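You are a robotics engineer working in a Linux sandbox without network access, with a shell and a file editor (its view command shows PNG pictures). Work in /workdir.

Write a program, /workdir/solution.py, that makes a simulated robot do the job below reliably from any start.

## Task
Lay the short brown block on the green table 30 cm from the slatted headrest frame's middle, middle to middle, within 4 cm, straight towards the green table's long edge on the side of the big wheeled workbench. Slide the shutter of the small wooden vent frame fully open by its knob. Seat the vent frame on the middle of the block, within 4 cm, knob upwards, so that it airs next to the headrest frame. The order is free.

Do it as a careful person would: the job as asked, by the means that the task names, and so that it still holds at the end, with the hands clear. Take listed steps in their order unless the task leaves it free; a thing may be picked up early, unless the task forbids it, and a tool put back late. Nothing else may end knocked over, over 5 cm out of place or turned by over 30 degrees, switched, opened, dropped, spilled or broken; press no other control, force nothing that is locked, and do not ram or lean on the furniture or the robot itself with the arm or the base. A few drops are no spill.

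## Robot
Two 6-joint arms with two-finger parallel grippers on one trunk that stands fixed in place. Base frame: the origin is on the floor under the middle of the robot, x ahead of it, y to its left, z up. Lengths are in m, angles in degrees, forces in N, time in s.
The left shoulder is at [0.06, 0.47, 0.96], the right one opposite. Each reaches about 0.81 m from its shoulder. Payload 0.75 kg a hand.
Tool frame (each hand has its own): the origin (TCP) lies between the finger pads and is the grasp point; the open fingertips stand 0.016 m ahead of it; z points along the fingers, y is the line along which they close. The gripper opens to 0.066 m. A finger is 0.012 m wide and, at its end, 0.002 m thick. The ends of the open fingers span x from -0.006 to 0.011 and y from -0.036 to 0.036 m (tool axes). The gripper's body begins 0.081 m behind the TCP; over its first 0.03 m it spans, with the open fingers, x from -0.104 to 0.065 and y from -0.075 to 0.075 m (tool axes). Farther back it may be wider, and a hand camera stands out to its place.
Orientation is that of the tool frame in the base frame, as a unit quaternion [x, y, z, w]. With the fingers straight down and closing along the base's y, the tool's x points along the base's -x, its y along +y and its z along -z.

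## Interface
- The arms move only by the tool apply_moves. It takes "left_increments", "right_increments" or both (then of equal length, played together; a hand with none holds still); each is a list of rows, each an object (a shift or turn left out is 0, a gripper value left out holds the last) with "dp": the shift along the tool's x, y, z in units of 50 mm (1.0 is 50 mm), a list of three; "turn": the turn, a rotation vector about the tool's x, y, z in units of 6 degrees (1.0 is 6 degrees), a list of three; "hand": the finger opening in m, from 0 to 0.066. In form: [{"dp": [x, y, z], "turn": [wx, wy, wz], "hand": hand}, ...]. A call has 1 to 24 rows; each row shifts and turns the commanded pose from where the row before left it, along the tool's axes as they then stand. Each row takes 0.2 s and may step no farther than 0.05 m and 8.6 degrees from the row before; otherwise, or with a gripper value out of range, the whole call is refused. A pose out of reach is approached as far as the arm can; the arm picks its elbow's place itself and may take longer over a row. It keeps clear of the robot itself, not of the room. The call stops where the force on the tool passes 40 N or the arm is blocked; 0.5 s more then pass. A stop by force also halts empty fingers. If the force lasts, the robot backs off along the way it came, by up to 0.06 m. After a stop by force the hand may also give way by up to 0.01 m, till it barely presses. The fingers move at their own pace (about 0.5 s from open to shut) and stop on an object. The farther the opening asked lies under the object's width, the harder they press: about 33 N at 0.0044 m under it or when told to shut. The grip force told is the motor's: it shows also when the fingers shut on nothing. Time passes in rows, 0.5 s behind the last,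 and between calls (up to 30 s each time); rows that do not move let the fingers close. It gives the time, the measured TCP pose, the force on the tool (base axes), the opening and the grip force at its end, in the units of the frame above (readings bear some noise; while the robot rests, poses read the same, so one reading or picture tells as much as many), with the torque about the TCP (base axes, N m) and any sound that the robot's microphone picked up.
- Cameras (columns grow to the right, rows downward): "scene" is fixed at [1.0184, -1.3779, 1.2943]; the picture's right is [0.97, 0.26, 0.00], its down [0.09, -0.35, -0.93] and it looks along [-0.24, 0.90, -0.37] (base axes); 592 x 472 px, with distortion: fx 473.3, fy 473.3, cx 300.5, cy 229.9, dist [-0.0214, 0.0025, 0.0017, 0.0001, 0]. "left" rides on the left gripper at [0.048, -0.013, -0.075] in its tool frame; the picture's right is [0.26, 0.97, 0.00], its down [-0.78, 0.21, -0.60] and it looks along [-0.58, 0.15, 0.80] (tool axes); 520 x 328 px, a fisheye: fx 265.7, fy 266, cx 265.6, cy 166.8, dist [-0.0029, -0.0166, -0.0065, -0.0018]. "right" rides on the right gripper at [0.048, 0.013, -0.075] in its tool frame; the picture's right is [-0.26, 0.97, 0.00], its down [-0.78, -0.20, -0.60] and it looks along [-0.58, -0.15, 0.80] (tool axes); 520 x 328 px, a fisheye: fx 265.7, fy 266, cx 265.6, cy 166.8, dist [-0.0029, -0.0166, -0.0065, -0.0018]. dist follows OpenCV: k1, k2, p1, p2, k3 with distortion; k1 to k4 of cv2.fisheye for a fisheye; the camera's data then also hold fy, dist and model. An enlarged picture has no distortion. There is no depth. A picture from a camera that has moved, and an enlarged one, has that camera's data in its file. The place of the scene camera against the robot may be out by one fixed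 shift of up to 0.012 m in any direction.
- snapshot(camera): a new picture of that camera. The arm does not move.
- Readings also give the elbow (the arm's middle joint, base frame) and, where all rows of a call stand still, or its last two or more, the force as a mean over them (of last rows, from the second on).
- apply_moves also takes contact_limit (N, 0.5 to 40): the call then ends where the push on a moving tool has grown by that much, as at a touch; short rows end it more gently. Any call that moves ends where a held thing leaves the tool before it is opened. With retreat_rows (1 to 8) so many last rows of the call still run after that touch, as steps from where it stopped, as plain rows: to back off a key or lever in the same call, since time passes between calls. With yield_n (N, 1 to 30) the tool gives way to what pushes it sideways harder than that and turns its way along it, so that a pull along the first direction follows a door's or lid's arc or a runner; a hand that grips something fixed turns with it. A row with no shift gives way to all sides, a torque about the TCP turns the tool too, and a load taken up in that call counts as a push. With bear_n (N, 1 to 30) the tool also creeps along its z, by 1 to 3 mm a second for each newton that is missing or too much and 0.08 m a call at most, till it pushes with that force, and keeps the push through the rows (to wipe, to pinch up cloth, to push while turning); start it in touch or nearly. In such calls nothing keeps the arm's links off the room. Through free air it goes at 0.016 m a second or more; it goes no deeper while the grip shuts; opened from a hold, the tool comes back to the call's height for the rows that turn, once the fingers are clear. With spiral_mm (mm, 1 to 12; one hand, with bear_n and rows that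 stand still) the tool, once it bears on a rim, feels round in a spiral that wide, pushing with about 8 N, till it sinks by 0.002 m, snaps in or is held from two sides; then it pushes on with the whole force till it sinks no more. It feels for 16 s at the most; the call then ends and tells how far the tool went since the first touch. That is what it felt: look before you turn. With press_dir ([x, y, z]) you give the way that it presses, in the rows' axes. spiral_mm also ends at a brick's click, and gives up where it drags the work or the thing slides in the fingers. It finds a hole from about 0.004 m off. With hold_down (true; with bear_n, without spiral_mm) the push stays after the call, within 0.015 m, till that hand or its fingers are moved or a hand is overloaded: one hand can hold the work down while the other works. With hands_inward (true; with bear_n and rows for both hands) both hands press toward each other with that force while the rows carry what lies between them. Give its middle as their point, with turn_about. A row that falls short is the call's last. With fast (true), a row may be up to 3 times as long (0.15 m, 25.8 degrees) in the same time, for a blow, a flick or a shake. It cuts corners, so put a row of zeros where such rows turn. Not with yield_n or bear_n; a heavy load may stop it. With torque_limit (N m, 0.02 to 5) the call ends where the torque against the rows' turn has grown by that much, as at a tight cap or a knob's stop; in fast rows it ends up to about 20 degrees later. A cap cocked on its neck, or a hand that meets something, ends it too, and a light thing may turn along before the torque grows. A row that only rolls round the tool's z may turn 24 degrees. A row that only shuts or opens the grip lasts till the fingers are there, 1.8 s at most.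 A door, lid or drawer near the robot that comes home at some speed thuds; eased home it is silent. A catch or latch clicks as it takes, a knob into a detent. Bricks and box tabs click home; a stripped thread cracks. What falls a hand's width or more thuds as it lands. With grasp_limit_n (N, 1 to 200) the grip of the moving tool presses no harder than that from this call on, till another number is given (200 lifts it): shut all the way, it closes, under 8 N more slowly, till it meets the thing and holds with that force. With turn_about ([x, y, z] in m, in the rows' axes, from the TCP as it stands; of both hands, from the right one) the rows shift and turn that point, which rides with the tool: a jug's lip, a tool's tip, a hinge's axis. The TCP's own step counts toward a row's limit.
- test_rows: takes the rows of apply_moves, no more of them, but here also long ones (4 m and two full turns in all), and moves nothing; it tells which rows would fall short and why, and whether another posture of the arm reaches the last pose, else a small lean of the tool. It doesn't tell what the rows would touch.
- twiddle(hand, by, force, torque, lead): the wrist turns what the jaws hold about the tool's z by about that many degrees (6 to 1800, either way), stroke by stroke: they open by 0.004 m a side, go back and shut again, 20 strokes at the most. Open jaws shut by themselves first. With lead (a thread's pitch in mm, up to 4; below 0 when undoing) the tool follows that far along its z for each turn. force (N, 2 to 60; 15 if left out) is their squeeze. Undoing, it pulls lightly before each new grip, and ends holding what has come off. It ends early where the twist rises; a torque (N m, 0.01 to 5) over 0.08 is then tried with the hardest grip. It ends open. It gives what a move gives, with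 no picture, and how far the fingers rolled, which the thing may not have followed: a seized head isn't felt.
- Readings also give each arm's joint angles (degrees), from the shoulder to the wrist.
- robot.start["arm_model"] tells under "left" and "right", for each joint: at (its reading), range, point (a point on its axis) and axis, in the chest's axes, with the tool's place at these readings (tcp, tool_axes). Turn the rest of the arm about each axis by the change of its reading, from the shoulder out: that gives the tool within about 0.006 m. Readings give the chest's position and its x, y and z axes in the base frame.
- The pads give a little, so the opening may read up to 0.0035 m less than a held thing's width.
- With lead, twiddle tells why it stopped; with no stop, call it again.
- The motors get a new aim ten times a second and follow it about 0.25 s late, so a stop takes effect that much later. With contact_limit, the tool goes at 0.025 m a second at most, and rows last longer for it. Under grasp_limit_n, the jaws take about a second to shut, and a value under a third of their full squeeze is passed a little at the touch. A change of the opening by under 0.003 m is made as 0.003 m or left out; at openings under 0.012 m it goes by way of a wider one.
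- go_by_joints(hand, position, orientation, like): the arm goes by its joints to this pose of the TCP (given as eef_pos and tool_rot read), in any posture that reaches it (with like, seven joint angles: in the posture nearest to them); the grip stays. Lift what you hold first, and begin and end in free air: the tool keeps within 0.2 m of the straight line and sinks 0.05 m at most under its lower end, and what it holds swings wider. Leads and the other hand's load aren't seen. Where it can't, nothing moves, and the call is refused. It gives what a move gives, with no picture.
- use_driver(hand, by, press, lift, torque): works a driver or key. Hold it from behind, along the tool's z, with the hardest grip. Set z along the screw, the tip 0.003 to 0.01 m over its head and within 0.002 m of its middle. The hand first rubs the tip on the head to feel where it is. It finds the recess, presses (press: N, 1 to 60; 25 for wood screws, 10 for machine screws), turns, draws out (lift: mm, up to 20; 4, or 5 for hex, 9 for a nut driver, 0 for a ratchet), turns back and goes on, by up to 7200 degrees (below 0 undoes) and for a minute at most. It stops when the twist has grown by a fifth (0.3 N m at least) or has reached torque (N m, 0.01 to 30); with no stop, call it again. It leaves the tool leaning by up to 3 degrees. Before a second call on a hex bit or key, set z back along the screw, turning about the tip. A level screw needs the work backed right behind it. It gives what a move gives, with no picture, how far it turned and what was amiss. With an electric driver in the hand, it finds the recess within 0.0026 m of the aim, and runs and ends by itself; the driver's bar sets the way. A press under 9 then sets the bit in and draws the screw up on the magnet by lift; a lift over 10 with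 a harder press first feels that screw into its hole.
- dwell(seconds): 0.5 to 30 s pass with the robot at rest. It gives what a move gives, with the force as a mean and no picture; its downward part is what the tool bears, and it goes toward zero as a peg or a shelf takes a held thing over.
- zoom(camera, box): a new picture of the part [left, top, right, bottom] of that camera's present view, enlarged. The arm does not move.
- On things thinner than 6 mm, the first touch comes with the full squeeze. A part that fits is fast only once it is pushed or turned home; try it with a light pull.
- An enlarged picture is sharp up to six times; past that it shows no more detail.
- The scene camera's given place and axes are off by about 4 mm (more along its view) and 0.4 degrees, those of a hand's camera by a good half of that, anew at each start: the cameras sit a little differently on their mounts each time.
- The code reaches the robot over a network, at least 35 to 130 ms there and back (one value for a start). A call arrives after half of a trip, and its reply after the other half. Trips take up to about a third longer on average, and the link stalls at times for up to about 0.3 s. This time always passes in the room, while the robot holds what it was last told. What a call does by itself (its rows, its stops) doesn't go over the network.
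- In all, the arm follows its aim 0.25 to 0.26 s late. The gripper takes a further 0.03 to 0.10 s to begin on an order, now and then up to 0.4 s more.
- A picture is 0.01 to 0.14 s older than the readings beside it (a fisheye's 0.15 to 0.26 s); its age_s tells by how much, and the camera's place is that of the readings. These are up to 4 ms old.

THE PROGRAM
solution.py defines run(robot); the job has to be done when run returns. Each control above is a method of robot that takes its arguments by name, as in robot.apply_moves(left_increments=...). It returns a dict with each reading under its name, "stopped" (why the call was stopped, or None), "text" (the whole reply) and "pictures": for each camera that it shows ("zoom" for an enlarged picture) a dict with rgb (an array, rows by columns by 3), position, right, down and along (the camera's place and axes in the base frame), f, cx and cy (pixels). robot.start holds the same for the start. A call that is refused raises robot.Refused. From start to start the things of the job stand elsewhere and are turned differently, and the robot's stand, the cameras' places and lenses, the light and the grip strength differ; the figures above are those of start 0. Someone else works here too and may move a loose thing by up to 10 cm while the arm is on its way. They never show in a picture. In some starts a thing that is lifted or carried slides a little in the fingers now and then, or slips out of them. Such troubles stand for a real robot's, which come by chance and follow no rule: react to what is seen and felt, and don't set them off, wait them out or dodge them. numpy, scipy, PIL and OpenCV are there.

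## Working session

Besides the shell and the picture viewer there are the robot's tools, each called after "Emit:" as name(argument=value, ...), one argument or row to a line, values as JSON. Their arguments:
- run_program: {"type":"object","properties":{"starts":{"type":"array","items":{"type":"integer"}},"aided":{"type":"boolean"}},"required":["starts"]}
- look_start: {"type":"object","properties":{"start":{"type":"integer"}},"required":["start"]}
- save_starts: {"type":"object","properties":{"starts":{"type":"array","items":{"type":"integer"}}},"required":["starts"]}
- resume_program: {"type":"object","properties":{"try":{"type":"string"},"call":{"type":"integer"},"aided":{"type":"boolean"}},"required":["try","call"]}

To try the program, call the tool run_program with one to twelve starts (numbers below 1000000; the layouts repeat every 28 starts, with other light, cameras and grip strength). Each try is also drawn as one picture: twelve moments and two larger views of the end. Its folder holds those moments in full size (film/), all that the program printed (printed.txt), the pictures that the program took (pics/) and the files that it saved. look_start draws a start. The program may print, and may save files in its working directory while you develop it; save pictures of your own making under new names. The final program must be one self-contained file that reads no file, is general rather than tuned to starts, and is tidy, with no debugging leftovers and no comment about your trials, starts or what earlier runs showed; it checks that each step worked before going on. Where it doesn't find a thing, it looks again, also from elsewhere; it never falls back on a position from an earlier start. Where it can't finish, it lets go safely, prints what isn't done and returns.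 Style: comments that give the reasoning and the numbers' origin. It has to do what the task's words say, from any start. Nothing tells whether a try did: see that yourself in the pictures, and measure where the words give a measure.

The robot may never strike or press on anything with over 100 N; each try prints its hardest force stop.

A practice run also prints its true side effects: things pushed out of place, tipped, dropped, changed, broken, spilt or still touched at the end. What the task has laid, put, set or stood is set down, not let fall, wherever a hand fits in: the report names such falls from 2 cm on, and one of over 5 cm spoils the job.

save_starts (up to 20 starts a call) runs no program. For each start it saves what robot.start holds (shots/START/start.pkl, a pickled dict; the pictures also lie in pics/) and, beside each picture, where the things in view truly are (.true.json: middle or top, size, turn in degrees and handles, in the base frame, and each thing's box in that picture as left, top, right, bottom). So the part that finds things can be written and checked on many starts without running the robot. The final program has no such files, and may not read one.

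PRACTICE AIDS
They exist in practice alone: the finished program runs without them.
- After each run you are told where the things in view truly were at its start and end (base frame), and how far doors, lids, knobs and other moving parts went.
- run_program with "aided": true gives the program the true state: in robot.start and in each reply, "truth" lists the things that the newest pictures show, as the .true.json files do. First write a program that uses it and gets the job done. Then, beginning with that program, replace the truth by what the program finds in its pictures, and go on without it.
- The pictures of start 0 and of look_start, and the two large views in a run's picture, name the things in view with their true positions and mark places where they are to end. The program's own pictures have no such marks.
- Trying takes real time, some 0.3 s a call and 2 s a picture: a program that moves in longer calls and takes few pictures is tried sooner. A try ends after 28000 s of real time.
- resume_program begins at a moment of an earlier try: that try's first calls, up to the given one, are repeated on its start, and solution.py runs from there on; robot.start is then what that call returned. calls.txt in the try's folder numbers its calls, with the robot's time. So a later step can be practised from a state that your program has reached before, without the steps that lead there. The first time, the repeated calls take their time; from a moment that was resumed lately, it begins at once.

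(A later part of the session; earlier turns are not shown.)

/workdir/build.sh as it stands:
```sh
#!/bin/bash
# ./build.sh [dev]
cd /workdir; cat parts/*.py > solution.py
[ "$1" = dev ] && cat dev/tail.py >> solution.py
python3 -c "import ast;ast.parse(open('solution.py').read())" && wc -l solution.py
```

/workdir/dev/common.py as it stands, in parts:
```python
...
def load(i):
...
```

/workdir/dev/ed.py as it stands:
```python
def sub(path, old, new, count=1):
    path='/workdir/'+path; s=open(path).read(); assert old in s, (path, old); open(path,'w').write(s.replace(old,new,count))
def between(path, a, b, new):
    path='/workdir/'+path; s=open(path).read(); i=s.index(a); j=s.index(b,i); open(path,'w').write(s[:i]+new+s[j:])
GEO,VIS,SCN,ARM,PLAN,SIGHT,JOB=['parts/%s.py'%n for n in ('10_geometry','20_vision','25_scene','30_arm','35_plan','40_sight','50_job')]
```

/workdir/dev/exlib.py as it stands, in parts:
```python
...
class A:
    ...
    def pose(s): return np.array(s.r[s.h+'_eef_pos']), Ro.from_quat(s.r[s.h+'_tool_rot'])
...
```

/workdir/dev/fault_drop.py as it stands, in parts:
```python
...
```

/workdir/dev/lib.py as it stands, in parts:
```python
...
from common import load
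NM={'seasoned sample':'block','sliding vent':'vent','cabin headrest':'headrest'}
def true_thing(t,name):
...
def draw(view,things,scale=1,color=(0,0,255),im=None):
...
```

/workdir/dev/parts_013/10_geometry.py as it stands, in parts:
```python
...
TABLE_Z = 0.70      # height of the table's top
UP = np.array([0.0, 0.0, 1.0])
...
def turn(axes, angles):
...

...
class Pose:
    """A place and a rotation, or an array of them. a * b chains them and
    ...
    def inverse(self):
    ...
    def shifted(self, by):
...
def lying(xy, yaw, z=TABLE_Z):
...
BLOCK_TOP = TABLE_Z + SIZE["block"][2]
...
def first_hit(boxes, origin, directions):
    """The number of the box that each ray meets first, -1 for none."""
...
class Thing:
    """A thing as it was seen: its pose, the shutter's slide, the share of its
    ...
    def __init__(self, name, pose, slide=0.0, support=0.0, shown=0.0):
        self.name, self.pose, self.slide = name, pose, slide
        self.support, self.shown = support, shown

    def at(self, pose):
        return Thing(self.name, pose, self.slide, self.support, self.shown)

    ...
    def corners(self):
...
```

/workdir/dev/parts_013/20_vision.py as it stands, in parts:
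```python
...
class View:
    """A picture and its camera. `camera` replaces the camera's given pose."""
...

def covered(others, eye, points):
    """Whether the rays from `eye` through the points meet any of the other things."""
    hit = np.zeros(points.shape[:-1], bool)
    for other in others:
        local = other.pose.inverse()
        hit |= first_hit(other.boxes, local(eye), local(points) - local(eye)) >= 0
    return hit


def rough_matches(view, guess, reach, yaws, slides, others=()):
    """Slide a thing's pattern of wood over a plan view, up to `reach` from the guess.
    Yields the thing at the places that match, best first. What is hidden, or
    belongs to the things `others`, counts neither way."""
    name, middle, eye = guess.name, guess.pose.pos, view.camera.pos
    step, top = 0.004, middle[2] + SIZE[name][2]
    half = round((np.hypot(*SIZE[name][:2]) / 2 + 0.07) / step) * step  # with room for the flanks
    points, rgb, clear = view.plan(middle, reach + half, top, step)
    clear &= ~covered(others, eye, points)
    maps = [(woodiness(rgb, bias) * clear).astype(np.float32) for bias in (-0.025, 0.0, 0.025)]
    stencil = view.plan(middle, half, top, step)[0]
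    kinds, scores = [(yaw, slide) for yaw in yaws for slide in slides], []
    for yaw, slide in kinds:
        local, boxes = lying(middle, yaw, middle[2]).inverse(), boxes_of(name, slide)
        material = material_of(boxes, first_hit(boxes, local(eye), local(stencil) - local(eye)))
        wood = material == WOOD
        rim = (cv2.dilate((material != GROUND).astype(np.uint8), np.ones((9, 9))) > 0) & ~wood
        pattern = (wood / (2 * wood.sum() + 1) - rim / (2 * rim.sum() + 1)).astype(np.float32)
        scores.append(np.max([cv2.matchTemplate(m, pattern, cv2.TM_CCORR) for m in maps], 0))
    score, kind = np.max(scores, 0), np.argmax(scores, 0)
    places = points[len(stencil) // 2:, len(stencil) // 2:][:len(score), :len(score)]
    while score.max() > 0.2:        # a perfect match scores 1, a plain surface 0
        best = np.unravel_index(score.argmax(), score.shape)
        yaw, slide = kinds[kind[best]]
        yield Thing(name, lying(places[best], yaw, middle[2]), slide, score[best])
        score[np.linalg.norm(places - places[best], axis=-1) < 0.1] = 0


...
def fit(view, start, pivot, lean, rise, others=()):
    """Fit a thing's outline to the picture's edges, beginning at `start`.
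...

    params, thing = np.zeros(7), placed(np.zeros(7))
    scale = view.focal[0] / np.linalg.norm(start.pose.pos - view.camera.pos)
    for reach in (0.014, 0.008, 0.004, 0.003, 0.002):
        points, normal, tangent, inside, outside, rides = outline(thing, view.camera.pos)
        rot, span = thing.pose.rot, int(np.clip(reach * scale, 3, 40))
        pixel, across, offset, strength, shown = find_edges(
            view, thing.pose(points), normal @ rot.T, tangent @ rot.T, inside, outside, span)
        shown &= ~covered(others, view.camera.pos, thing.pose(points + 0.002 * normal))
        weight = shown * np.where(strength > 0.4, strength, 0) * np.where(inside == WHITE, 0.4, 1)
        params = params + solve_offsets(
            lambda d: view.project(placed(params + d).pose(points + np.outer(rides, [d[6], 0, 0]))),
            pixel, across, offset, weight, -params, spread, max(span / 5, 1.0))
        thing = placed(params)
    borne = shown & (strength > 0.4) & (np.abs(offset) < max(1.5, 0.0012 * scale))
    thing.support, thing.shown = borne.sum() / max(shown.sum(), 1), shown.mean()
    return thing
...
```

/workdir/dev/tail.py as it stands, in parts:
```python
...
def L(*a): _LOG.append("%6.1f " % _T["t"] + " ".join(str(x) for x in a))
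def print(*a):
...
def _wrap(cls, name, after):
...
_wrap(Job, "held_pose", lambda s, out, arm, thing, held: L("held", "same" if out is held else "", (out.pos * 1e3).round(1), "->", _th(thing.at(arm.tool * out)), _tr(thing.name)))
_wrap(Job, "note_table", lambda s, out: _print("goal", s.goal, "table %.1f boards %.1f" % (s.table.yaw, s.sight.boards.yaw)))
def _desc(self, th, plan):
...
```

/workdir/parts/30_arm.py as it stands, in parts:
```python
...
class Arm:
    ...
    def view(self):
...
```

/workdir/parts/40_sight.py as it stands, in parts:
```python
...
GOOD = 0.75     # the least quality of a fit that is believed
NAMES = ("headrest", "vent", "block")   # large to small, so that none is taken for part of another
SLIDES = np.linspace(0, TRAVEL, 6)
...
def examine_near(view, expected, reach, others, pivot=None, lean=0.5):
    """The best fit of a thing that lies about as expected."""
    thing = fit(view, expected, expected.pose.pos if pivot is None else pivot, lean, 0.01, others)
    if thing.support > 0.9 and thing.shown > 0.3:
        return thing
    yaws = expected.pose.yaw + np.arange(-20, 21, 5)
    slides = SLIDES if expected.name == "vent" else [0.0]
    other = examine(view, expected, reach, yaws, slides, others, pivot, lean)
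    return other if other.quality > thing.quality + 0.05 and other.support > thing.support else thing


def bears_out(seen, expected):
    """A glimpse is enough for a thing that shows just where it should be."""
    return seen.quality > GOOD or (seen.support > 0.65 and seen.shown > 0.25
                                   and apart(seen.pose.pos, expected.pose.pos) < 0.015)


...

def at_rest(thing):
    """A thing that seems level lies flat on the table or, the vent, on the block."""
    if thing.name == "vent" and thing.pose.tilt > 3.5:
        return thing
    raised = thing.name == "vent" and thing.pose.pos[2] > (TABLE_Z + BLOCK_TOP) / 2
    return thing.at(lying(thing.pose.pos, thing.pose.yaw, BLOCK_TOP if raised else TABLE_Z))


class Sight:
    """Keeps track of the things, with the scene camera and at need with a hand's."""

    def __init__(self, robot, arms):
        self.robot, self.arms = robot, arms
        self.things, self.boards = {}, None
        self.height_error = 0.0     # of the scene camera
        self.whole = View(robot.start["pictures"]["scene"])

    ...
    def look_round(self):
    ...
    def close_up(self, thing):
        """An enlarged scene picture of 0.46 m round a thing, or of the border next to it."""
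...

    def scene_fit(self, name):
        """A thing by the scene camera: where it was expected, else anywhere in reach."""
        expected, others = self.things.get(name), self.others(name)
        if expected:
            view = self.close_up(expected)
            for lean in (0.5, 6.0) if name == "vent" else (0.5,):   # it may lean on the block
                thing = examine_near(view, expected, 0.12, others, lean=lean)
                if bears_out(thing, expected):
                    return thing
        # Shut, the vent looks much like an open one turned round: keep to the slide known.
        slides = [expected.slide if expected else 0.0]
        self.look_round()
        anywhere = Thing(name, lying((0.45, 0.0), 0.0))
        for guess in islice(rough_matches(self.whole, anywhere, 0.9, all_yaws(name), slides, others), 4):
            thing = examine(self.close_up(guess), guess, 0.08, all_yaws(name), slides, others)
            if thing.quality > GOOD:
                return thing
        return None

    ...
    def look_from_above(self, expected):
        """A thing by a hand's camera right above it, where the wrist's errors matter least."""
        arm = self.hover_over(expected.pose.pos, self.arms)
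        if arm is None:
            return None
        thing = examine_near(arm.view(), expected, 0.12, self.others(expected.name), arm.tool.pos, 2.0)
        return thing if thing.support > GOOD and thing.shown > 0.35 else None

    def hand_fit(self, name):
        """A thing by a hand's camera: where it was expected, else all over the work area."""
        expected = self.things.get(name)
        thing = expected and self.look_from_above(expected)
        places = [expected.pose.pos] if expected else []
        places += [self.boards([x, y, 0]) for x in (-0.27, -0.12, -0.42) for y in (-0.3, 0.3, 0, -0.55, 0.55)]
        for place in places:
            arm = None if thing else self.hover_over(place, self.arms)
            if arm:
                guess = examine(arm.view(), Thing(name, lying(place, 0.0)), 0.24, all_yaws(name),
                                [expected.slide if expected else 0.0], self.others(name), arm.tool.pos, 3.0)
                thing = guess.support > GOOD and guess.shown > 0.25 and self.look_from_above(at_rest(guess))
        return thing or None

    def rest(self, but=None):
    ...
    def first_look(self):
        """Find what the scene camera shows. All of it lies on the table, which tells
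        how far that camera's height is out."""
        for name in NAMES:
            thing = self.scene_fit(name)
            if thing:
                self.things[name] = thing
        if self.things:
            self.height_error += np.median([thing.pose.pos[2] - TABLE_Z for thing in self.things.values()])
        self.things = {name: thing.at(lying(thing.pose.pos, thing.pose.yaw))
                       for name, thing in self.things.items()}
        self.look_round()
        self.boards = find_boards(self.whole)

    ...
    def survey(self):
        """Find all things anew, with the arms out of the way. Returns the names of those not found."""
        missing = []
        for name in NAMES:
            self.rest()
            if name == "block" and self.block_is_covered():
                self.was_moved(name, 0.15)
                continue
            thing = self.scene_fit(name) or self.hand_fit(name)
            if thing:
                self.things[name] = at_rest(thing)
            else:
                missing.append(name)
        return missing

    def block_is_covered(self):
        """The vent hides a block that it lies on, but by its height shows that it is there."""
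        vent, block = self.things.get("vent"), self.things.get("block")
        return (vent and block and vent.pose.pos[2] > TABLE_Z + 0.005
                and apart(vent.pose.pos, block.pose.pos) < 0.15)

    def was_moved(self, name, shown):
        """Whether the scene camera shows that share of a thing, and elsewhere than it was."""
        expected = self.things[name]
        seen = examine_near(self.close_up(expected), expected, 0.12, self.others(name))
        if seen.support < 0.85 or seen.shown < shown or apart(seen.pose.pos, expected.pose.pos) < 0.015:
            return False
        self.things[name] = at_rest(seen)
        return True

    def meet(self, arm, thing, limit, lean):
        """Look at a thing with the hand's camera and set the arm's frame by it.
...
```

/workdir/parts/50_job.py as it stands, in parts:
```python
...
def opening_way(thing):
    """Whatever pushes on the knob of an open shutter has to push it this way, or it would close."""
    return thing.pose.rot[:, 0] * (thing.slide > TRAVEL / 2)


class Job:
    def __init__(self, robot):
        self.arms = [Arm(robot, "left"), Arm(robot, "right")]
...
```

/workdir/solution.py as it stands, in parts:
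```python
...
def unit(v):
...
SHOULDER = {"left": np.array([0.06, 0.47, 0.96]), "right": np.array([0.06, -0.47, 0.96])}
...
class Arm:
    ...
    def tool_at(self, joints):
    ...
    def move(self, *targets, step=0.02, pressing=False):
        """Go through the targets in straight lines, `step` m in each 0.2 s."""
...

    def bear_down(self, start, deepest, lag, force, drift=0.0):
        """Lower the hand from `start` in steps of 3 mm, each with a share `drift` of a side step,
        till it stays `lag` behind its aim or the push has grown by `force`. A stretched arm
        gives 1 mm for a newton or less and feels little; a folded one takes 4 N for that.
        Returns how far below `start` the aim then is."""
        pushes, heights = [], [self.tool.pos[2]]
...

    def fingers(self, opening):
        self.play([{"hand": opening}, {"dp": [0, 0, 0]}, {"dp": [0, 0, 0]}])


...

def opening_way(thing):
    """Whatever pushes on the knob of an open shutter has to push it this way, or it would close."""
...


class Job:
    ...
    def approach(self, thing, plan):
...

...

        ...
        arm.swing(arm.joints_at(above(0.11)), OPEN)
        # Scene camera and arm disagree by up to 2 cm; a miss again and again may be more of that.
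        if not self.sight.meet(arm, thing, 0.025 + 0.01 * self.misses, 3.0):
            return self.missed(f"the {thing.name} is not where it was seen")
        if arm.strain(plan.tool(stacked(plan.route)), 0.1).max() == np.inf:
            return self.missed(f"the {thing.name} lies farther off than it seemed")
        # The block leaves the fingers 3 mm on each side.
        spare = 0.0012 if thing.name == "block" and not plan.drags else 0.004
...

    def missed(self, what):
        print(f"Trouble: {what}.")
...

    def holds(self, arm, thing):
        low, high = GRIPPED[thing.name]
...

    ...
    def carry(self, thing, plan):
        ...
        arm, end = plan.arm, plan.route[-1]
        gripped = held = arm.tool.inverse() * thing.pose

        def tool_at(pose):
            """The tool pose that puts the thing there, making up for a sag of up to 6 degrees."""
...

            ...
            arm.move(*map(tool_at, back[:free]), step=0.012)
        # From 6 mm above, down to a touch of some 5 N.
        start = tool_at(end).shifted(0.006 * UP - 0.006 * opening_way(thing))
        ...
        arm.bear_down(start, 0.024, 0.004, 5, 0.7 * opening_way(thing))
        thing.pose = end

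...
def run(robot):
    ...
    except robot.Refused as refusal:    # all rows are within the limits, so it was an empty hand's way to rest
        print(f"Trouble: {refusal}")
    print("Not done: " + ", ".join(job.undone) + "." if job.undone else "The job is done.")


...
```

View /workdir/view/a.png

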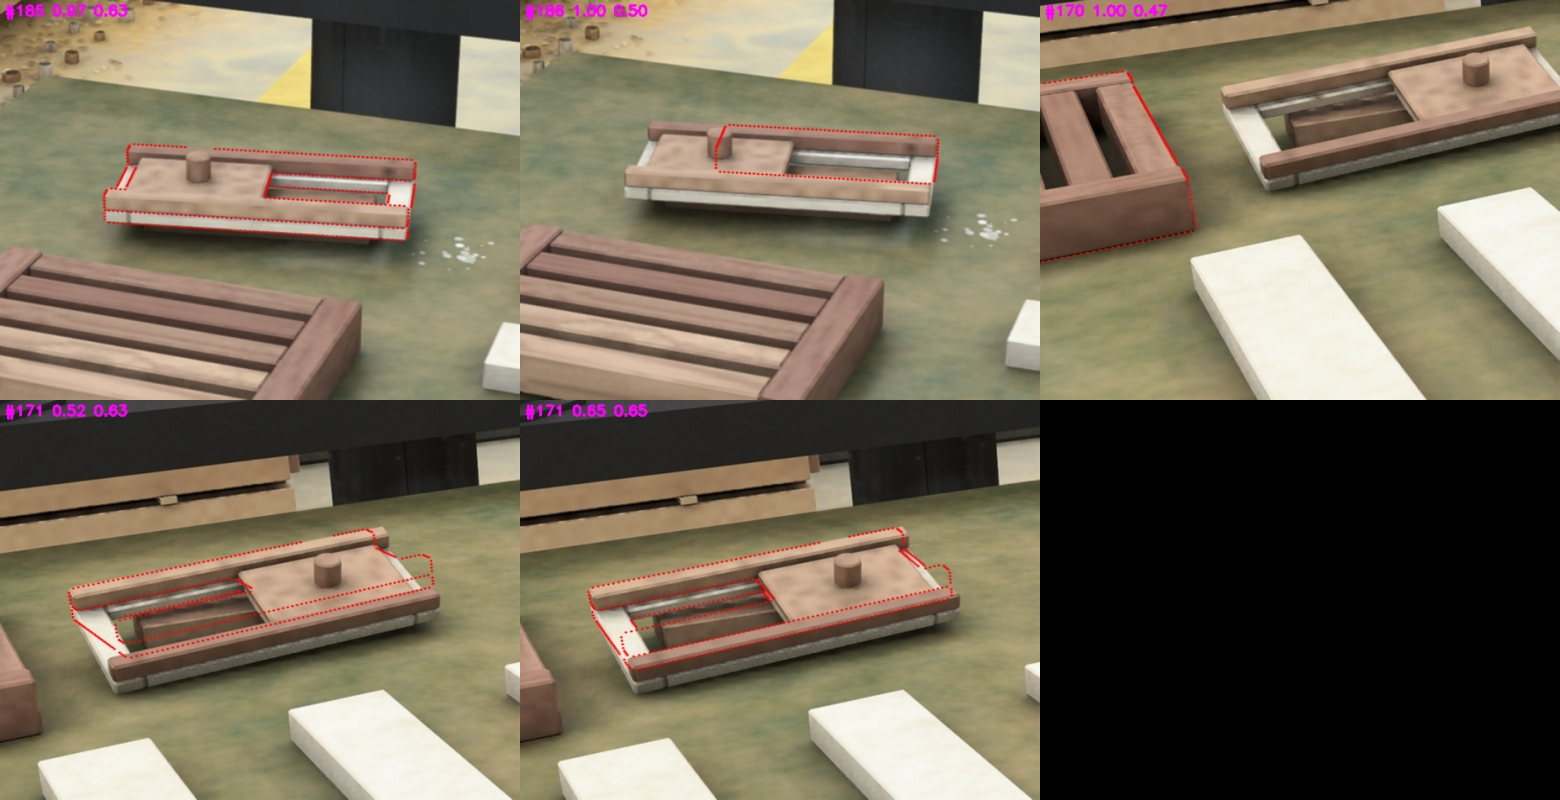

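```bash
cd /workdir; cp -r parts dev/parts_017; python3 - <<'E'
import sys; sys.path.insert(0,'dev')
from ed import *
sub(GEO,'''        self.support, self.shown = support, shown

    def at''','''        self.support, self.shown = support, shown
        self.doubt = 0.004      # how far its outline may lie from where it is thought to

    def at''')
between(VIS,'def covered(','def rough_matches','''def covered(others, eye, points):
    """Whether the rays from `eye` through the points meet or graze any of the other things."""
    hit = np.zeros(points.shape[:-1], bool)
    for other in others:
        local, boxes = other.pose.inverse(), other.boxes[:, :6] + other.doubt * np.array([-1, 1] * 3)
        hit |= first_hit(boxes, local(eye), local(points) - local(eye)) >= 0
    return hit


''')
sub(VIS,"thing.pose(points + 0.002 * normal))","thing.pose(points))")
sub(VIS,"    return thing\n\n\n\n","    return thing\n\n\n")
sub(SIGHT,"if thing.support > 0.9 and thing.shown > 0.3:","if thing.support > 0.9 and thing.shown > 0.12:")
sub(SIGHT,'''def bears_out(''','''def hovering(thing):
    """How far a thing's lowest corner lies above what it must rest on: the table or,
    for a vent that lies level and high enough, the block."""
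    low = thing.corners()[:, 2].min()
    raised = thing.name == "vent" and thing.pose.tilt < LEVEL and low > (TABLE_Z + BLOCK_TOP) / 2
    return low - (BLOCK_TOP if raised else TABLE_Z)


def examine_fallen(view, expected, others):
    """The best fit of a vent that may have slipped or tipped. It lies on the table or the block,
    or leans on the block's 25 mm by up to 20 degrees sideways and 10 lengthwise."""
    eye, fits = view.camera.pos, []

    def lowered(thing, by):     # along the line of sight, which a picture tells far better than the distance
        ray = thing.pose.pos - eye
        return thing.at(thing.pose.shifted(-by * ray / ray[2]))

    midway = expected.at(lying(expected.pose.pos, expected.pose.yaw, (TABLE_Z + BLOCK_TOP) / 2))
    rough = rough_matches(view, midway, 0.1, expected.pose.yaw + np.arange(-30, 31, 5), [expected.slide], others)
    ways = [(0, 0, BLOCK_TOP)] + list(product((-7, 0, 7), (-18, -9, 0, 9, 18), (TABLE_Z,)))
    for guess, (pitch, roll, floor) in product([midway, *islice(rough, 1)], ways):
        thing = guess.at(guess.pose * Pose(rot=turn("yx", [pitch, roll])))
        thing = lowered(thing, thing.corners()[:, 2].min() - floor)
        for _ in range(2):
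            thing = fit(view, lowered(thing, hovering(thing)), thing.pose.pos, 4.0, 0.01, others)
        fits.append(thing)
    return max(fits, key=lambda thing: thing.quality - abs(hovering(thing)) / 0.05)


def bears_out(''')
between(SIGHT,'def at_rest(','class Sight','''def at_rest(thing):
    """A thing that seems level lies flat on the table or, the vent, on the block."""
    if thing.name == "vent" and thing.pose.tilt > LEVEL:
        return thing.at(thing.pose.shifted(-hovering(thing) * UP))
    floor = thing.corners()[:, 2].min() - hovering(thing)
    return thing.at(lying(thing.pose.pos, thing.pose.yaw, BLOCK_TOP if floor > TABLE_Z + 0.01 else TABLE_Z))


''')
sub(SIGHT,'''NAMES = (''','''LEVEL = 3.5     # degrees: a vent that leans on the block does so by 5.5 at least
NAMES = (''')
between(SIGHT,'''            for lean in (0.5, 6.0)''','''        # Shut, the vent looks''','''            thing = examine_near(view, expected, 0.12, others)
            # A fit that is right has its height within 5 mm.
            if name == "vent" and (thing.support < 0.85 or abs(hovering(thing)) > 0.006):
                thing = max(thing, examine_fallen(view, expected, others), key=credit)
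            if bears_out(thing, expected):
                return thing
''')
sub(SIGHT,"    return max(fits, key=lambda thing: thing.quality - abs(hovering(thing)) / 0.05)","    return max(fits, key=credit)")
sub(SIGHT,'''def examine_fallen(''','''def credit(thing):
    """Of fits that suit the picture alike, the one that needs least to hover is the likeliest."""
    return thing.quality - abs(hovering(thing)) / 0.05


def examine_fallen(''')
E
cat > dev/t9.py <<'E'
# replay the scene fits of the vent from a run's pictures
from lib import *
import re
def pic(path):
    j=json.load(open(path[:-4]+'.json')); j['rgb']=cv2.imread(path)[:,:,::-1]; return j
def case(run,n,exp,block,true,he=0.0):
    f=glob.glob(f'/workdir/runs/{run}/pics/*_zoom.png'); f.sort()
    print(run,n,[x[-12:-9] for x in f][-12:])
if __name__=='__main__':
    print(open('/workdir/runs/017_start27/calls.txt').read()[:600]); print(sorted(glob.glob('/workdir/runs/017_start27/pics/*.json'))[-3:]); print(open(sorted(glob.glob('/workdir/runs/017_start27/pics/*zoom.json'))[0]).read())
E
cd dev; python3 t9.py; ls ../runs/017_start27/pics | wc -l; grep -c "snapshot\|zoom" ../runs/017_start27/dev.log
```

```text
1 4.1 s apply_moves
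2 6.5 s apply_moves
3 6.8 s snapshot
4 7.9 s zoom
5 8.7 s zoom
6 9.4 s zoom
7 10.2 s zoom
8 10.9 s snapshot
9 12.7 s zoom
10 14.5 s snapshot
11 15.8 s zoom
12 16.3 s snapshot
13 21.0 s apply_moves
14 21.1 s snapshot
15 25.4 s apply_moves
16 27.6 s apply_moves
17 27.8 s snapshot
18 30.1 s apply_moves
19 30.3 s zoom
20 30.5 s zoom
21 30.9 s zoom
22 37.0 s apply_moves
23 37.2 s snapshot
24 38.7 s apply_moves
25 38.8 s snapshot
26 40.1 s apply_moves
27 40.3 s snapshot
28 41.3 s apply_moves
29 41.5 s snapshot
30 43.4 s apply_moves
31 44.8 s apply_moves
32 46.1 s apply_moves
33 4
['/workdir/runs/017_start27/pics/308_right.json', '/workdir/runs/017_start27/pics/312_left.json', '/workdir/runs/017_start27/pics/314_zoom.json']
{"position": [1.8258, -0.6248, 1.1961], "right": [0.5573, 0.8303, 0.0], "down": [0.2672, -0.1794, -0.9468], "along": [-0.7861, 0.5276, -0.3218], "f": 2365.9, "cx": 1302.4, "cy": 326.1, "age_s": 0.094}
234
114
```

```bash
cd /workdir; cat > dev/t9.py <<'E'
# replay the scene fits of the vent from a run's pictures, after a test drop
from lib import *
import re
def pic(path):
    j=json.load(open(path[:-4]+'.json')); j['rgb']=cv2.imread(path)[:,:,::-1]; return j
def parse(l,name):
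    m=re.search(name+r' \[([^\]]*)\] yaw (\S+) tilt \S+ slide (\S+)',l); p=np.array(m[1].split(),float); return Thing(name,lying(p,float(m[2]),p[2]),float(m[3]))
ims=[]
for run in sys.argv[1:]:
    pics=sorted(f for f in glob.glob(f'/workdir/runs/{run}/pics/*.png') if not f.split('/')[-1].startswith('000'))
    k=-1; last={}; armed=False; first=None; zs=[]
    for l in open(f'/workdir/runs/{run}/dev.log'):
        if re.search(r'#\d+ (zoom|snapshot)',l): k+=1
        if 'scene_fit' in l and 'None' not in l:
            n=l.split()[2]
            if n!='vent': last[n]=at_rest(parse(l,n)); 
            if n=='block':
                t=np.array(eval(re.search(r'TRUE (\[.*?\])',l)[1])); off=(last[n].pose.pos-t)[:2]
            if n=='headrest': first=k+1
        if ' held ' in l and 'vent' in l: e=parse(l,'vent'); last['vent']=e.at(lying(e.pose.pos,e.pose.yaw))
        if 'TEST' in l: armed=True
        if armed and 'scene_fit vent' in l:
            # height error: from the first zoom of the run
            view=View(pic(pics[first])); he=HE if 0 else None
            S=Sight.__new__(Sight); S.things=dict(last); S.arms=[]
            others=[last['block'],last['headrest']]
            hv=View(pic(pics[first-1])); h=fit(hv,last['headrest'],last['headrest'].pose.pos,0.5,0.01)
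            he=h.pose.pos[2]-hz; view.camera=view.camera.shifted(-he*UP)
            t0=time.time(); th=examine_near(view,last['vent'],0.12,others); s0=(round(th.support,2),round(hovering(th),3))
            if th.support<0.85 or abs(hovering(th))>0.006: th=max(th,examine_fallen(view,last['vent'],others),key=credit)
            t=np.array(eval(re.search(r'TRUE (\[.*?\])',l)[1]))
            print(run,'first',s0,'-> err',((th.pose([0,0,0.014])-t-[*off,0])*1e3).round(),'tilt %.1f sup %.2f shown %.2f hover %.3f  %.1fs'%(th.pose.tilt,th.support,th.shown,hovering(th),time.time()-t0),l[l.index('TRUE'):].strip(),flush=True)
            ims.append(cv2.resize(draw(view,[th]),(520,400)))
        if 'scene_fit headrest' in l and 'None' not in l: hz=parse(l,'headrest').pose.pos[2]
ims=ims[:12]; ims+=[ims[0]*0]*(-len(ims)%3)
cv2.imwrite('/workdir/view/a.png',np.vstack([np.hstack(ims[k:k+3]) for k in range(0,len(ims),3)]))
E
cd dev; sed -n 12,20p lib.py; python3 t9.py 017_start27 017_start9 017_start13 017_start2 017_start4 017_start17
```

```text
        im=cv2.resize(np.clip(view.rgb,0,255).astype(np.uint8)[:,:,::-1],None,fx=scale,fy=scale,interpolation=cv2.INTER_CUBIC)
    for th in things:
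        pts=outline(th,view.camera.pos)[0]
        for u in view.project(th.pose(pts)):
            if abs(u).max()<3000: cv2.circle(im,(int(((u[0]+.5)*scale-.5)*16),int(((u[1]+.5)*scale-.5)*16)),16,color,-1,cv2.LINE_AA,4)
    return im
def sheet(ims,cols,path,size=None):
    if size: ims=[cv2.resize(i,size,interpolation=cv2.INTER_AREA) for i in ims]
    ims=list(ims)+[ims[0]*0]*(-len(ims)%cols)
017_start27 first (np.float64(0.66), np.float64(0.003)) -> err [-13.   7.   1.] tilt 6.2 sup 1.00 shown 0.94 hover -0.000  5.2s TRUE [0.411, -0.096, 0.727] yaw 123.0 tilt 6 0.115
017_start27 first (np.float64(0.67), np.float64(0.003)) -> err [-14.   7.   1.] tilt 6.2 sup 1.00 shown 0.94 hover -0.000  4.0s TRUE [0.411, -0.096, 0.727] yaw 123.0 tilt 6 0.115
017_start27 first (np.float64(0.68), np.float64(0.003)) -> err [-11.   6.   2.] tilt 6.3 sup 0.99 shown 0.93 hover 0.000  5.0s TRUE [0.411, -0.096, 0.727] yaw 123.0 tilt 6 0.115
017_start27 first (np.float64(0.48), np.float64(0.003)) -> err [-6.  2.  4.] tilt 16.9 sup 0.98 shown 0.69 hover 0.005  5.1s TRUE [0.533, -0.31, 0.735] yaw 93.0 tilt 17 0.1148
017_start27 first (np.float64(0.47), np.float64(-0.001)) -> err [-5.  2.  4.] tilt 16.9 sup 0.97 shown 0.73 hover 0.005  4.7s TRUE [0.533, -0.31, 0.735] yaw 93.0 tilt 17 0.1148
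017_start9 first (np.float64(0.96), np.float64(0.012)) -> err [ 5. -6.  1.] tilt 0.5 sup 1.00 shown 0.57 hover -0.000  5.1s TRUE [0.506, -0.161, 0.739] yaw 173.0 tilt 0 0.1143
017_start9 first (np.float64(1.0), np.float64(-0.006)) -> err [ 4. -4.  1.] tilt 0.3 sup 1.00 shown 0.60 hover 0.000  4.6s TRUE [0.529, -0.197, 0.739] yaw 168.0 tilt 0 0.1149
017_start9 first (np.float64(1.0), np.float64(-0.012)) -> err [ 3. -4.  1.] tilt 0.4 sup 1.00 shown 0.51 hover -0.000  5.9s TRUE [0.503, -0.172, 0.739] yaw 170.0 tilt 0 0.115
017_start13 first (np.float64(0.61), np.float64(0.004)) -> err [-6.  9. -0.] tilt 6.1 sup 0.97 shown 0.81 hover -0.000  6.0s TRUE [0.394, 0.024, 0.728] yaw 138.0 tilt 6 0.115
017_start13 first (np.float64(0.95), np.float64(-0.005)) -> err [-7. 15. -4.] tilt 0.3 sup 0.95 shown 0.64 hover -0.005  0.1s TRUE [0.481, -0.207, 0.739] yaw 99.0 tilt 0 0.1149
017_start2 first (np.float64(0.44), np.float64(0.001)) -> err [-2. -1.  1.] tilt 8.9 sup 0.97 shown 0.73 hover 0.000  6.0s TRUE [0.476, -0.006, 0.73] yaw -102.0 tilt 9 0.1148
017_start2 first (np.float64(0.43), np.float64(0.001)) -> err [-3. -2.  0.] tilt 8.9 sup 0.96 shown 0.73 hover -0.000  5.2s TRUE [0.476, -0.006, 0.73] yaw -102.0 tilt 9 0.1148
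017_start2 first (np.float64(0.94), np.float64(-0.0)) -> err [-2. -0.  0.] tilt 0.1 sup 0.94 shown 0.55 hover -0.000  0.0s TRUE [0.563, 0.046, 0.739] yaw -78.0 tilt 0 0.115
017_start2 first (np.float64(0.98), np.float64(-0.002)) -> err [-6. -1. -2.] tilt 0.1 sup 0.98 shown 0.53 hover -0.002  1.0s TRUE [0.569, 0.034, 0.739] yaw -78.0 tilt 0 0.1081
017_start4 first (np.float64(0.49), np.float64(-0.01)) -> err [-2.  0.  0.] tilt 8.4 sup 0.76 shown 0.62 hover -0.000  4.1s TRUE [0.439, 0.049, 0.729] yaw 174.0 tilt 9 0.115
017_start4 first (np.float64(0.89), np.float64(-0.002)) -> err [ 0. -4. -2.] tilt 0.2 sup 0.89 shown 0.42 hover -0.002  1.0s TRUE [0.457, -0.037, 0.739] yaw -164.0 tilt 0 0.115
017_start17 first (np.float64(0.66), np.float64(-0.011)) -> err [ 2. -0.  1.] tilt 9.2 sup 0.98 shown 0.70 hover -0.000  5.7s TRUE [0.391, 0.048, 0.73] yaw 174.0 tilt 8 0.115
017_start17 first (np.float64(0.96), np.float64(-0.001)) -> err [-4.  1. -1.] tilt 0.1 sup 0.96 shown 0.45 hover -0.001  0.1s TRUE [0.417, -0.054, 0.739] yaw 168.0 tilt 0 0.115
```

```bash
cd /workdir; cat > dev/t10.py <<'E'
import re,glob,json,numpy as np
np.set_printoptions(precision=1,suppress=True)
H={'block':0.0125,'vent':0.014,'headrest':0.022}
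tot={k:[] for k in (0,0.5,0.75,1)}
for run in sorted(glob.glob('/workdir/runs/01[456]_*')):
    eye=np.array(json.load(open(run+'/pics/000_scene.json'))['position']); rows={}
    for l in open(run+'/dev.log'):
        m=re.search(r'scene_fit (\w+) \w+ \[([^\]]*)\].*TRUE (\[.*?\])',l)
        if m and float(l.split()[0])>18:
            p=np.array(m[2].split(),float); t=np.array(eval(m[3])); rows[(m[1],tuple(t.round(2)))]=(p,t,round((t[2]-H[m[1]]-0.7)/0.025)*0.025+0.7)
    out=[]
    for k in tot:
        e=np.array([(p+k*(p-eye)*(z-p[2])/(p-eye)[2]-t)[:2] for p,t,z in rows.values()]); d=np.linalg.norm(e-e.mean(0),axis=1)*1e3
        tot[k]+=list(d); out.append('%4.1f (%4.1f)'%(d.max(),np.linalg.norm(e.mean(0))*1e3))
    print(run[-11:],out)
for k,v in tot.items(): print(k,np.mean(v).round(1),np.percentile(v,95).round(1),np.max(v).round(1))
E
python3 dev/t10.py
```

```text
014_start15 [' 2.5 ( 5.8)', ' 1.7 ( 5.8)', ' 1.5 ( 5.8)', ' 1.5 ( 5.8)']
/014_start2 [' 3.9 ( 7.8)', ' 2.0 ( 7.8)', ' 1.1 ( 7.8)', ' 1.4 ( 7.8)']
014_start22 ['12.5 (11.4)', ' 7.3 (11.8)', ' 5.4 (12.1)', ' 5.0 (12.3)']
014_start27 [' 6.0 (13.2)', ' 3.1 (16.2)', ' 4.8 (17.8)', ' 6.8 (19.5)']
/014_start4 [' 4.3 ( 3.4)', ' 5.5 ( 3.6)', ' 6.0 ( 3.7)', ' 6.6 ( 3.9)']
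/014_start6 [' 5.2 (15.8)', ' 3.1 (16.0)', ' 3.5 (16.2)', ' 3.9 (16.3)']
015_start10 [' 7.3 (24.7)', ' 4.0 (22.1)', ' 3.2 (20.8)', ' 2.3 (19.6)']
015_start11 [' 2.9 (11.8)', ' 2.4 (11.0)', ' 2.9 (10.7)', ' 3.4 (10.4)']
015_start12 [' 6.8 ( 9.7)', ' 4.9 (10.3)', ' 4.8 (10.7)', ' 4.9 (11.0)']
015_start13 [' 5.6 (10.1)', ' 4.1 (10.2)', ' 3.7 (10.2)', ' 3.3 (10.3)']
015_start14 [' 6.5 ( 5.2)', ' 3.9 ( 7.4)', ' 2.5 ( 8.6)', ' 2.3 ( 9.8)']
015_start16 [' 2.5 (10.3)', ' 1.8 (11.2)', ' 1.4 (11.6)', ' 1.2 (12.0)']
015_start17 [' 4.1 ( 7.1)', ' 2.5 ( 6.8)', ' 3.4 ( 6.6)', ' 4.3 ( 6.5)']
015_start18 ['10.2 ( 8.9)', ' 4.4 (11.7)', ' 2.9 (13.1)', ' 3.0 (14.5)']
015_start23 [' 6.7 (16.4)', ' 3.5 (14.0)', ' 2.1 (12.9)', ' 3.5 (11.9)']
/015_start7 [' 5.1 ( 5.5)', ' 3.5 ( 6.6)', ' 2.7 ( 7.4)', ' 2.0 ( 8.4)']
/015_start8 [' 7.0 ( 6.8)', ' 7.0 ( 8.3)', ' 7.1 ( 9.0)', ' 7.1 ( 9.7)']
/015_start9 [' 5.8 (13.8)', ' 3.2 (12.1)', ' 2.0 (11.2)', ' 1.2 (10.4)']
016_start24 [' 2.6 ( 7.8)', ' 3.4 (11.4)', ' 4.5 (13.3)', ' 5.9 (15.1)']
016_start25 [' 2.9 (13.7)', ' 2.8 (15.1)', ' 4.0 (16.4)', ' 5.3 (18.1)']
016_start26 [' 6.7 (16.9)', ' 4.3 (18.5)', ' 3.8 (19.4)', ' 4.0 (20.3)']
016_start28 [' 2.2 ( 8.4)', ' 6.0 ( 9.3)', ' 8.2 ( 9.8)', '10.5 (10.4)']
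016_start29 [' 4.7 ( 2.8)', ' 4.6 ( 3.0)', ' 5.8 ( 3.1)', ' 7.1 ( 3.2)']
016_start30 [' 4.2 ( 7.2)', ' 2.6 ( 7.1)', ' 2.5 ( 7.1)', ' 3.8 ( 7.1)']
016_start31 [' 4.1 ( 4.3)', ' 3.9 ( 4.2)', ' 4.1 ( 4.2)', ' 4.9 ( 4.2)']
016_start33 [' 9.3 ( 8.7)', ' 5.8 ( 9.5)', ' 6.2 ( 9.9)', ' 8.0 (10.4)']
016_start43 [' 4.5 (10.8)', ' 2.7 (11.8)', ' 1.9 (12.3)', ' 1.7 (12.9)']
016_start47 [' 3.4 ( 7.3)', ' 2.0 ( 5.8)', ' 2.2 ( 5.5)', ' 2.4 ( 5.7)']
016_start48 [' 9.3 (12.4)', ' 2.8 (14.5)', ' 3.6 (16.3)', ' 7.0 (18.4)']
016_start49 [' 3.3 (12.6)', ' 2.9 (12.6)', ' 2.7 (12.6)', ' 2.6 (12.6)']
0 2.9 7.1 12.5
0.5 2.0 4.5 7.3
0.75 1.7 4.5 8.2
1 1.8 5.1 10.5
```

```bash
cd /workdir; python3 - <<'E'
import sys; sys.path.insert(0,'dev')
from ed import *
between(SIGHT,'def hovering(','def bears_out(','''def floor_of(thing):
    """The height that a thing rests on: the table's or, for a vent that lies level and high enough, the block's."""
    raised = thing.pose.tilt < LEVEL and thing.pose.pos[2] > (TABLE_Z + BLOCK_TOP) / 2
    return BLOCK_TOP if thing.name == "vent" and raised else TABLE_Z


def hovering(thing):
    """How far a thing seems to lie above that. A fit that is right has it within 5 mm."""
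    leans = thing.name == "vent" and thing.pose.tilt > LEVEL
    return (thing.corners()[:, 2].min() if leans else thing.pose.pos[2]) - floor_of(thing)


def lowered(thing, by, eye):
    """Lower along the line of sight, which a picture tells far better than the distance."""
    ray = thing.pose.pos - eye
    return thing.at(thing.pose.shifted(-by * ray / ray[2]))


def at_rest(thing, eye):
    """The thing put on its floor. That is about twice as good a guide to its distance as its size is."""
    thing = lowered(thing, 2 / 3 * hovering(thing), eye)
    if thing.name == "vent" and thing.pose.tilt > LEVEL:
        return thing
    return thing.at(lying(thing.pose.pos, thing.pose.yaw, floor_of(thing)))


def examine_anyhow(view, expected, others, pivot=None, lean=0.5):
    """As examine_near, but a vent may have slipped or tipped. It lies on the table or the block,
    or leans on the block's 25 mm by up to 20 degrees sideways and 10 lengthwise."""
    eye, fits = view.camera.pos, [examine_near(view, expected, 0.12, others, pivot, lean)]
    if expected.name != "vent" or (fits[0].support > 0.85 and abs(hovering(fits[0])) < 0.006):
        return fits[0]
    midway = expected.at(lying(expected.pose.pos, expected.pose.yaw, (TABLE_Z + BLOCK_TOP) / 2))
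    rough = rough_matches(view, midway, 0.1, expected.pose.yaw + np.arange(-30, 31, 5), [expected.slide], others)
    ways = [(0, 0, BLOCK_TOP), *product((-7, 0, 7), (-18, -9, 0, 9, 18), [TABLE_Z])]
    for guess, (pitch, roll, floor) in product([midway, *islice(rough, 1)], ways):
        thing = guess.at(guess.pose * Pose(rot=turn("yx", [pitch, roll])))
        thing = lowered(thing, thing.corners()[:, 2].min() - floor, eye)
        for _ in range(2):
            thing = lowered(thing, hovering(thing), eye)
            thing = fit(view, thing, thing.pose.pos, 4.0, 0.01, others)
        fits.append(thing)
    # Of fits that suit the picture alike, the one that hovers least is the likeliest.
    return max(fits, key=lambda thing: thing.quality - abs(hovering(thing)) / 0.05)


''')
s=open('/workdir/'+SIGHT).read(); i=s.rindex('def at_rest(thing):'); j=s.index('class Sight'); open('/workdir/'+SIGHT,'w').write(s[:i]+s[j:])
between(SIGHT,'''            view = self.close_up(expected)
            thing = examine_near''','''            if bears_out''','''            thing = examine_anyhow(self.close_up(expected), expected, others)
''')
sub(SIGHT,'''        thing = examine_near(arm.view(), expected, 0.12, self.others(expected.name), arm.tool.pos, 2.0)
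        return thing if thing.support > GOOD and thing.shown > 0.35 else None''','''        view = arm.view()
        thing = examine_anyhow(view, expected, self.others(expected.name), arm.tool.pos, 2.0)
        return at_rest(thing, view.camera.pos) if thing.support > GOOD and thing.shown > 0.35 else None''')
sub(SIGHT,'''                thing = guess.support > GOOD and guess.shown > 0.25 and self.look_from_above(at_rest(guess))
''','''                if guess.support > GOOD and guess.shown > 0.25:
                    thing = self.look_from_above(guess.at(lying(guess.pose.pos, guess.pose.yaw)))
''')
sub(SIGHT,"        return thing or None\n","        return thing\n")
between(SIGHT,'''        if self.things:
            self.height_error''','        self.boards = find_boards','''        error = np.median([thing.pose.pos[2] - TABLE_Z for thing in self.things.values()] or [0.0])
        self.height_error += error
        self.look_round()
        self.things = {name: at_rest(thing.at(thing.pose.shifted(-error * UP)), self.whole.camera.pos)
                       for name, thing in self.things.items()}
''')
sub(SIGHT,'''            thing = self.scene_fit(name) or self.hand_fit(name)
            if thing:
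                self.things[name] = at_rest(thing)
''','''            thing = self.scene_fit(name)
            thing = at_rest(thing, self.whole.camera.pos) if thing else self.hand_fit(name)
            if thing:
                self.things[name] = thing
''')
sub(SIGHT,'''        seen = examine_near(self.close_up(expected), expected, 0.12, self.others(name))
''','''        seen = examine_near(self.close_up(expected), expected, 0.12, self.others(name))
        seen = at_rest(seen, self.whole.camera.pos)
''')
sub(SIGHT,"        self.things[name] = at_rest(seen)\n","        self.things[name] = seen\n")
sub(SIGHT,"vent.pose.pos[2] > TABLE_Z + 0.005","vent.pose.pos[2] > TABLE_Z")
# set-down
between(ARM,'    def bear_down','    def fingers','''    def bear_down(self, start, deepest, lag, force, drift=0.0, below=np.inf):
        """Lower the hand from `start` in steps of 3 mm, each with a share `drift` of a side step,
        till it stays `lag` behind its aim or the push has grown by `force`. A stretched arm
        gives 1 mm for a newton or less and feels little; a folded one takes 4 N for that.
        Friction holds it back too, so a lag counts only once the tool is `below` that height.
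        Returns how far below `start` the aim then is."""
        pushes, heights = [], [self.tool.pos[2]]
        for depth in np.arange(0.003, deepest + 1e-4, 0.003):
            going = self.move(start.shifted(depth * (drift - UP)), step=0.006, pressing=True)
            pushes.append(max(self.push, 3.0))      # going down, friction alone reads 3 N or more
            heights.append(self.tool.pos[2])
            held_back = start.pos[2] - depth + lag < heights[-1] < below and abs(heights[-2] - heights[-1]) < 0.0015
            if not going or held_back or pushes[-1] - min(pushes) > force:
                break
        return depth

''')
between(JOB,'        # From 6 mm above','        thing.pose = end','''        # From 6 mm above, down to a touch of some 5 N. Pressing, the arm gives way outward:
        # where that would close the shutter, the hand comes in on a slant.
        way, tool = opening_way(thing), tool_at(end)
        slant = way * max(way @ unit((SHOULDER[arm.side] - end.pos) * [1, 1, 0]), 0)
        start = tool.shifted(0.006 * (UP - slant))
        arm.move(start, step=0.006)
        arm.bear_down(start, 0.036, 0.004, 5, 0.7 * slant, tool.pos[2] + 0.004)
''')
sub(JOB,'''        gripped = held = arm.tool.inverse() * thing.pose
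''','''        gripped = held = arm.tool.inverse() * thing.pose
        thing.doubt = 0.012     # the arm's frame drifts by that much over a long way
''')
# only repeated misses widen the limit
sub(JOB,'''        # Scene camera and arm disagree by up to 2 cm; a miss again and again may be more of that.
        if not self.sight.meet(arm, thing, 0.025 + 0.01 * self.misses, 3.0):
            return self.missed(f"the {thing.name} is not where it was seen")
''','''        # Scene camera and arm disagree by up to 2 cm; a miss again and again may be more of that.
        met = self.sight.meet(arm, thing, 0.025 + 0.01 * self.misses, 3.0)
        self.misses = 0 if met else self.misses + 1
        if not met:
            return trouble(f"the {thing.name} is not where it was seen")
''')
between(JOB,'    def missed(','    def holds(','')
p='/workdir/'+JOB; s=open(p).read().replace('self.missed(','trouble(').replace('''def opening_way(thing):''','''def trouble(what):
    print(f"Trouble: {what}.")
    return False


def opening_way(thing):''').replace('print(f"Trouble: {refusal}")','trouble(refusal)'); open(p,'w').write(s)
sub('dev/tail.py','_wrap(Job, "note_table"','''_wrap(Arm, "bear_down", lambda s, out, start, *a: L("bear_down depth %.0f" % (out * 1e3), "z - start %.1f" % ((s.tool.pos[2] - start.pos[2]) * 1e3), "push", s.push))
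_wrap(Job, "note_table"''')
E
sed -n 1,135p parts/40_sight.py; ./build.sh dev; cat dev/fault_drop.py >> solution.py
```

```text
# ---------------------------------------------------------- finding things

GOOD = 0.75     # the least quality of a fit that is believed
LEVEL = 3.5     # degrees: a vent that leans on the block does so by 5.5 at least
NAMES = ("headrest", "vent", "block")   # large to small, so that none is taken for part of another
SLIDES = np.linspace(0, TRAVEL, 6)


def all_yaws(name):
    return np.arange(0, 360 if name == "vent" else 180, 9)


def examine(view, guess, reach, yaws, slides, others, pivot=None, lean=0.5):
    """The best fit of a thing near the guess. Each 45 degrees of yaw get a try."""
    best = Thing(guess.name, guess.pose, guess.slide)
    for some in np.array_split(yaws, int(np.ptp(yaws) // 45) + 1):
        for rough in islice(rough_matches(view, guess, reach, some, slides, others), 1):
            thing = fit(view, rough, rough.pose.pos if pivot is None else pivot, lean, 0.01, others)
            best = max(best, thing, key=lambda t: t.quality)
    return best


def examine_near(view, expected, reach, others, pivot=None, lean=0.5):
    """The best fit of a thing that lies about as expected."""
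    thing = fit(view, expected, expected.pose.pos if pivot is None else pivot, lean, 0.01, others)
    if thing.support > 0.9 and thing.shown > 0.12:
        return thing
    yaws = expected.pose.yaw + np.arange(-20, 21, 5)
    slides = SLIDES if expected.name == "vent" else [0.0]
    other = examine(view, expected, reach, yaws, slides, others, pivot, lean)
    return other if other.quality > thing.quality + 0.05 and other.support > thing.support else thing


def floor_of(thing):
    """The height that a thing rests on: the table's or, for a vent that lies level and high enough, the block's."""
    raised = thing.pose.tilt < LEVEL and thing.pose.pos[2] > (TABLE_Z + BLOCK_TOP) / 2
    return BLOCK_TOP if thing.name == "vent" and raised else TABLE_Z


def hovering(thing):
    """How far a thing seems to lie above that. A fit that is right has it within 5 mm."""
    leans = thing.name == "vent" and thing.pose.tilt > LEVEL
    return (thing.corners()[:, 2].min() if leans else thing.pose.pos[2]) - floor_of(thing)


def lowered(thing, by, eye):
    """Lower along the line of sight, which a picture tells far better than the distance."""
    ray = thing.pose.pos - eye
    return thing.at(thing.pose.shifted(-by * ray / ray[2]))


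def at_rest(thing, eye):
    """The thing put on its floor. That is about twice as good a guide to its distance as its size is."""
    thing = lowered(thing, 2 / 3 * hovering(thing), eye)
    if thing.name == "vent" and thing.pose.tilt > LEVEL:
        return thing
    return thing.at(lying(thing.pose.pos, thing.pose.yaw, floor_of(thing)))


def examine_anyhow(view, expected, others, pivot=None, lean=0.5):
    """As examine_near, but a vent may have slipped or tipped. It lies on the table or the block,
    or leans on the block's 25 mm by up to 20 degrees sideways and 10 lengthwise."""
    eye, fits = view.camera.pos, [examine_near(view, expected, 0.12, others, pivot, lean)]
    if expected.name != "vent" or (fits[0].support > 0.85 and abs(hovering(fits[0])) < 0.006):
        return fits[0]
    midway = expected.at(lying(expected.pose.pos, expected.pose.yaw, (TABLE_Z + BLOCK_TOP) / 2))
    rough = rough_matches(view, midway, 0.1, expected.pose.yaw + np.arange(-30, 31, 5), [expected.slide], others)
    ways = [(0, 0, BLOCK_TOP), *product((-7, 0, 7), (-18, -9, 0, 9, 18), [TABLE_Z])]
    for guess, (pitch, roll, floor) in product([midway, *islice(rough, 1)], ways):
        thing = guess.at(guess.pose * Pose(rot=turn("yx", [pitch, roll])))
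        thing = lowered(thing, thing.corners()[:, 2].min() - floor, eye)
        for _ in range(2):
            thing = lowered(thing, hovering(thing), eye)
            thing = fit(view, thing, thing.pose.pos, 4.0, 0.01, others)
        fits.append(thing)
    # Of fits that suit the picture alike, the one that hovers least is the likeliest.
    return max(fits, key=lambda thing: thing.quality - abs(hovering(thing)) / 0.05)


def bears_out(seen, expected):
    """A glimpse is enough for a thing that shows just where it should be."""
    return seen.quality > GOOD or (seen.support > 0.65 and seen.shown > 0.25
                                   and apart(seen.pose.pos, expected.pose.pos) < 0.015)


def convincing(seen):
    """A hand's camera close to a thing may see one end alone; so little has to fit all the better."""
    return seen.shown > 0.12 and seen.support > (GOOD if seen.shown > 0.25 else 0.9)


class Sight:
    """Keeps track of the things, with the scene camera and at need with a hand's."""

    def __init__(self, robot, arms):
        self.robot, self.arms = robot, arms
        self.things, self.boards = {}, None
        self.height_error = 0.0     # of the scene camera
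        self.whole = View(robot.start["pictures"]["scene"])

    @property
    def chest(self):
        return Thing("chest", Pose(np.mean([arm.offset for arm in self.arms], 0) * [1, 1, 0]))

    def others(self, name):
        return [self.chest] + [thing for thing in self.things.values() if thing.name != name]

    def scene_view(self, picture):
        view = View(picture)
        view.camera = view.camera.shifted(-self.height_error * UP)
        return view

    def look_round(self):
        self.whole = self.scene_view(self.robot.snapshot(camera="scene")["pictures"]["scene"])

    def close_up(self, thing):
        """An enlarged scene picture of 0.46 m round a thing, or of the border next to it."""
        view = self.whole
        width = 0.46 * view.focal[0] / np.linalg.norm(thing.pose.pos - view.camera.pos)
        half = view.size / 2 * np.clip(width / view.size[0], 1 / 6, 1)
        middle = np.clip(view.project(thing.pose.pos), half, view.size - half)
        box = [int(value) for value in (*(middle - half), *(middle + half))]
        return self.scene_view(self.robot.zoom(camera="scene", box=box)["pictures"]["zoom"])

    def scene_fit(self, name):
        """A thing by the scene camera: where it was expected, else anywhere in reach."""
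        expected, others = self.things.get(name), self.others(name)
        if expected:
            thing = examine_anyhow(self.close_up(expected), expected, others)
            if bears_out(thing, expected):
                return thing
        # Shut, the vent looks much like an open one turned round: keep to the slide known.
        slides = [expected.slide if expected else 0.0]
        self.look_round()
1538 solution.py
```

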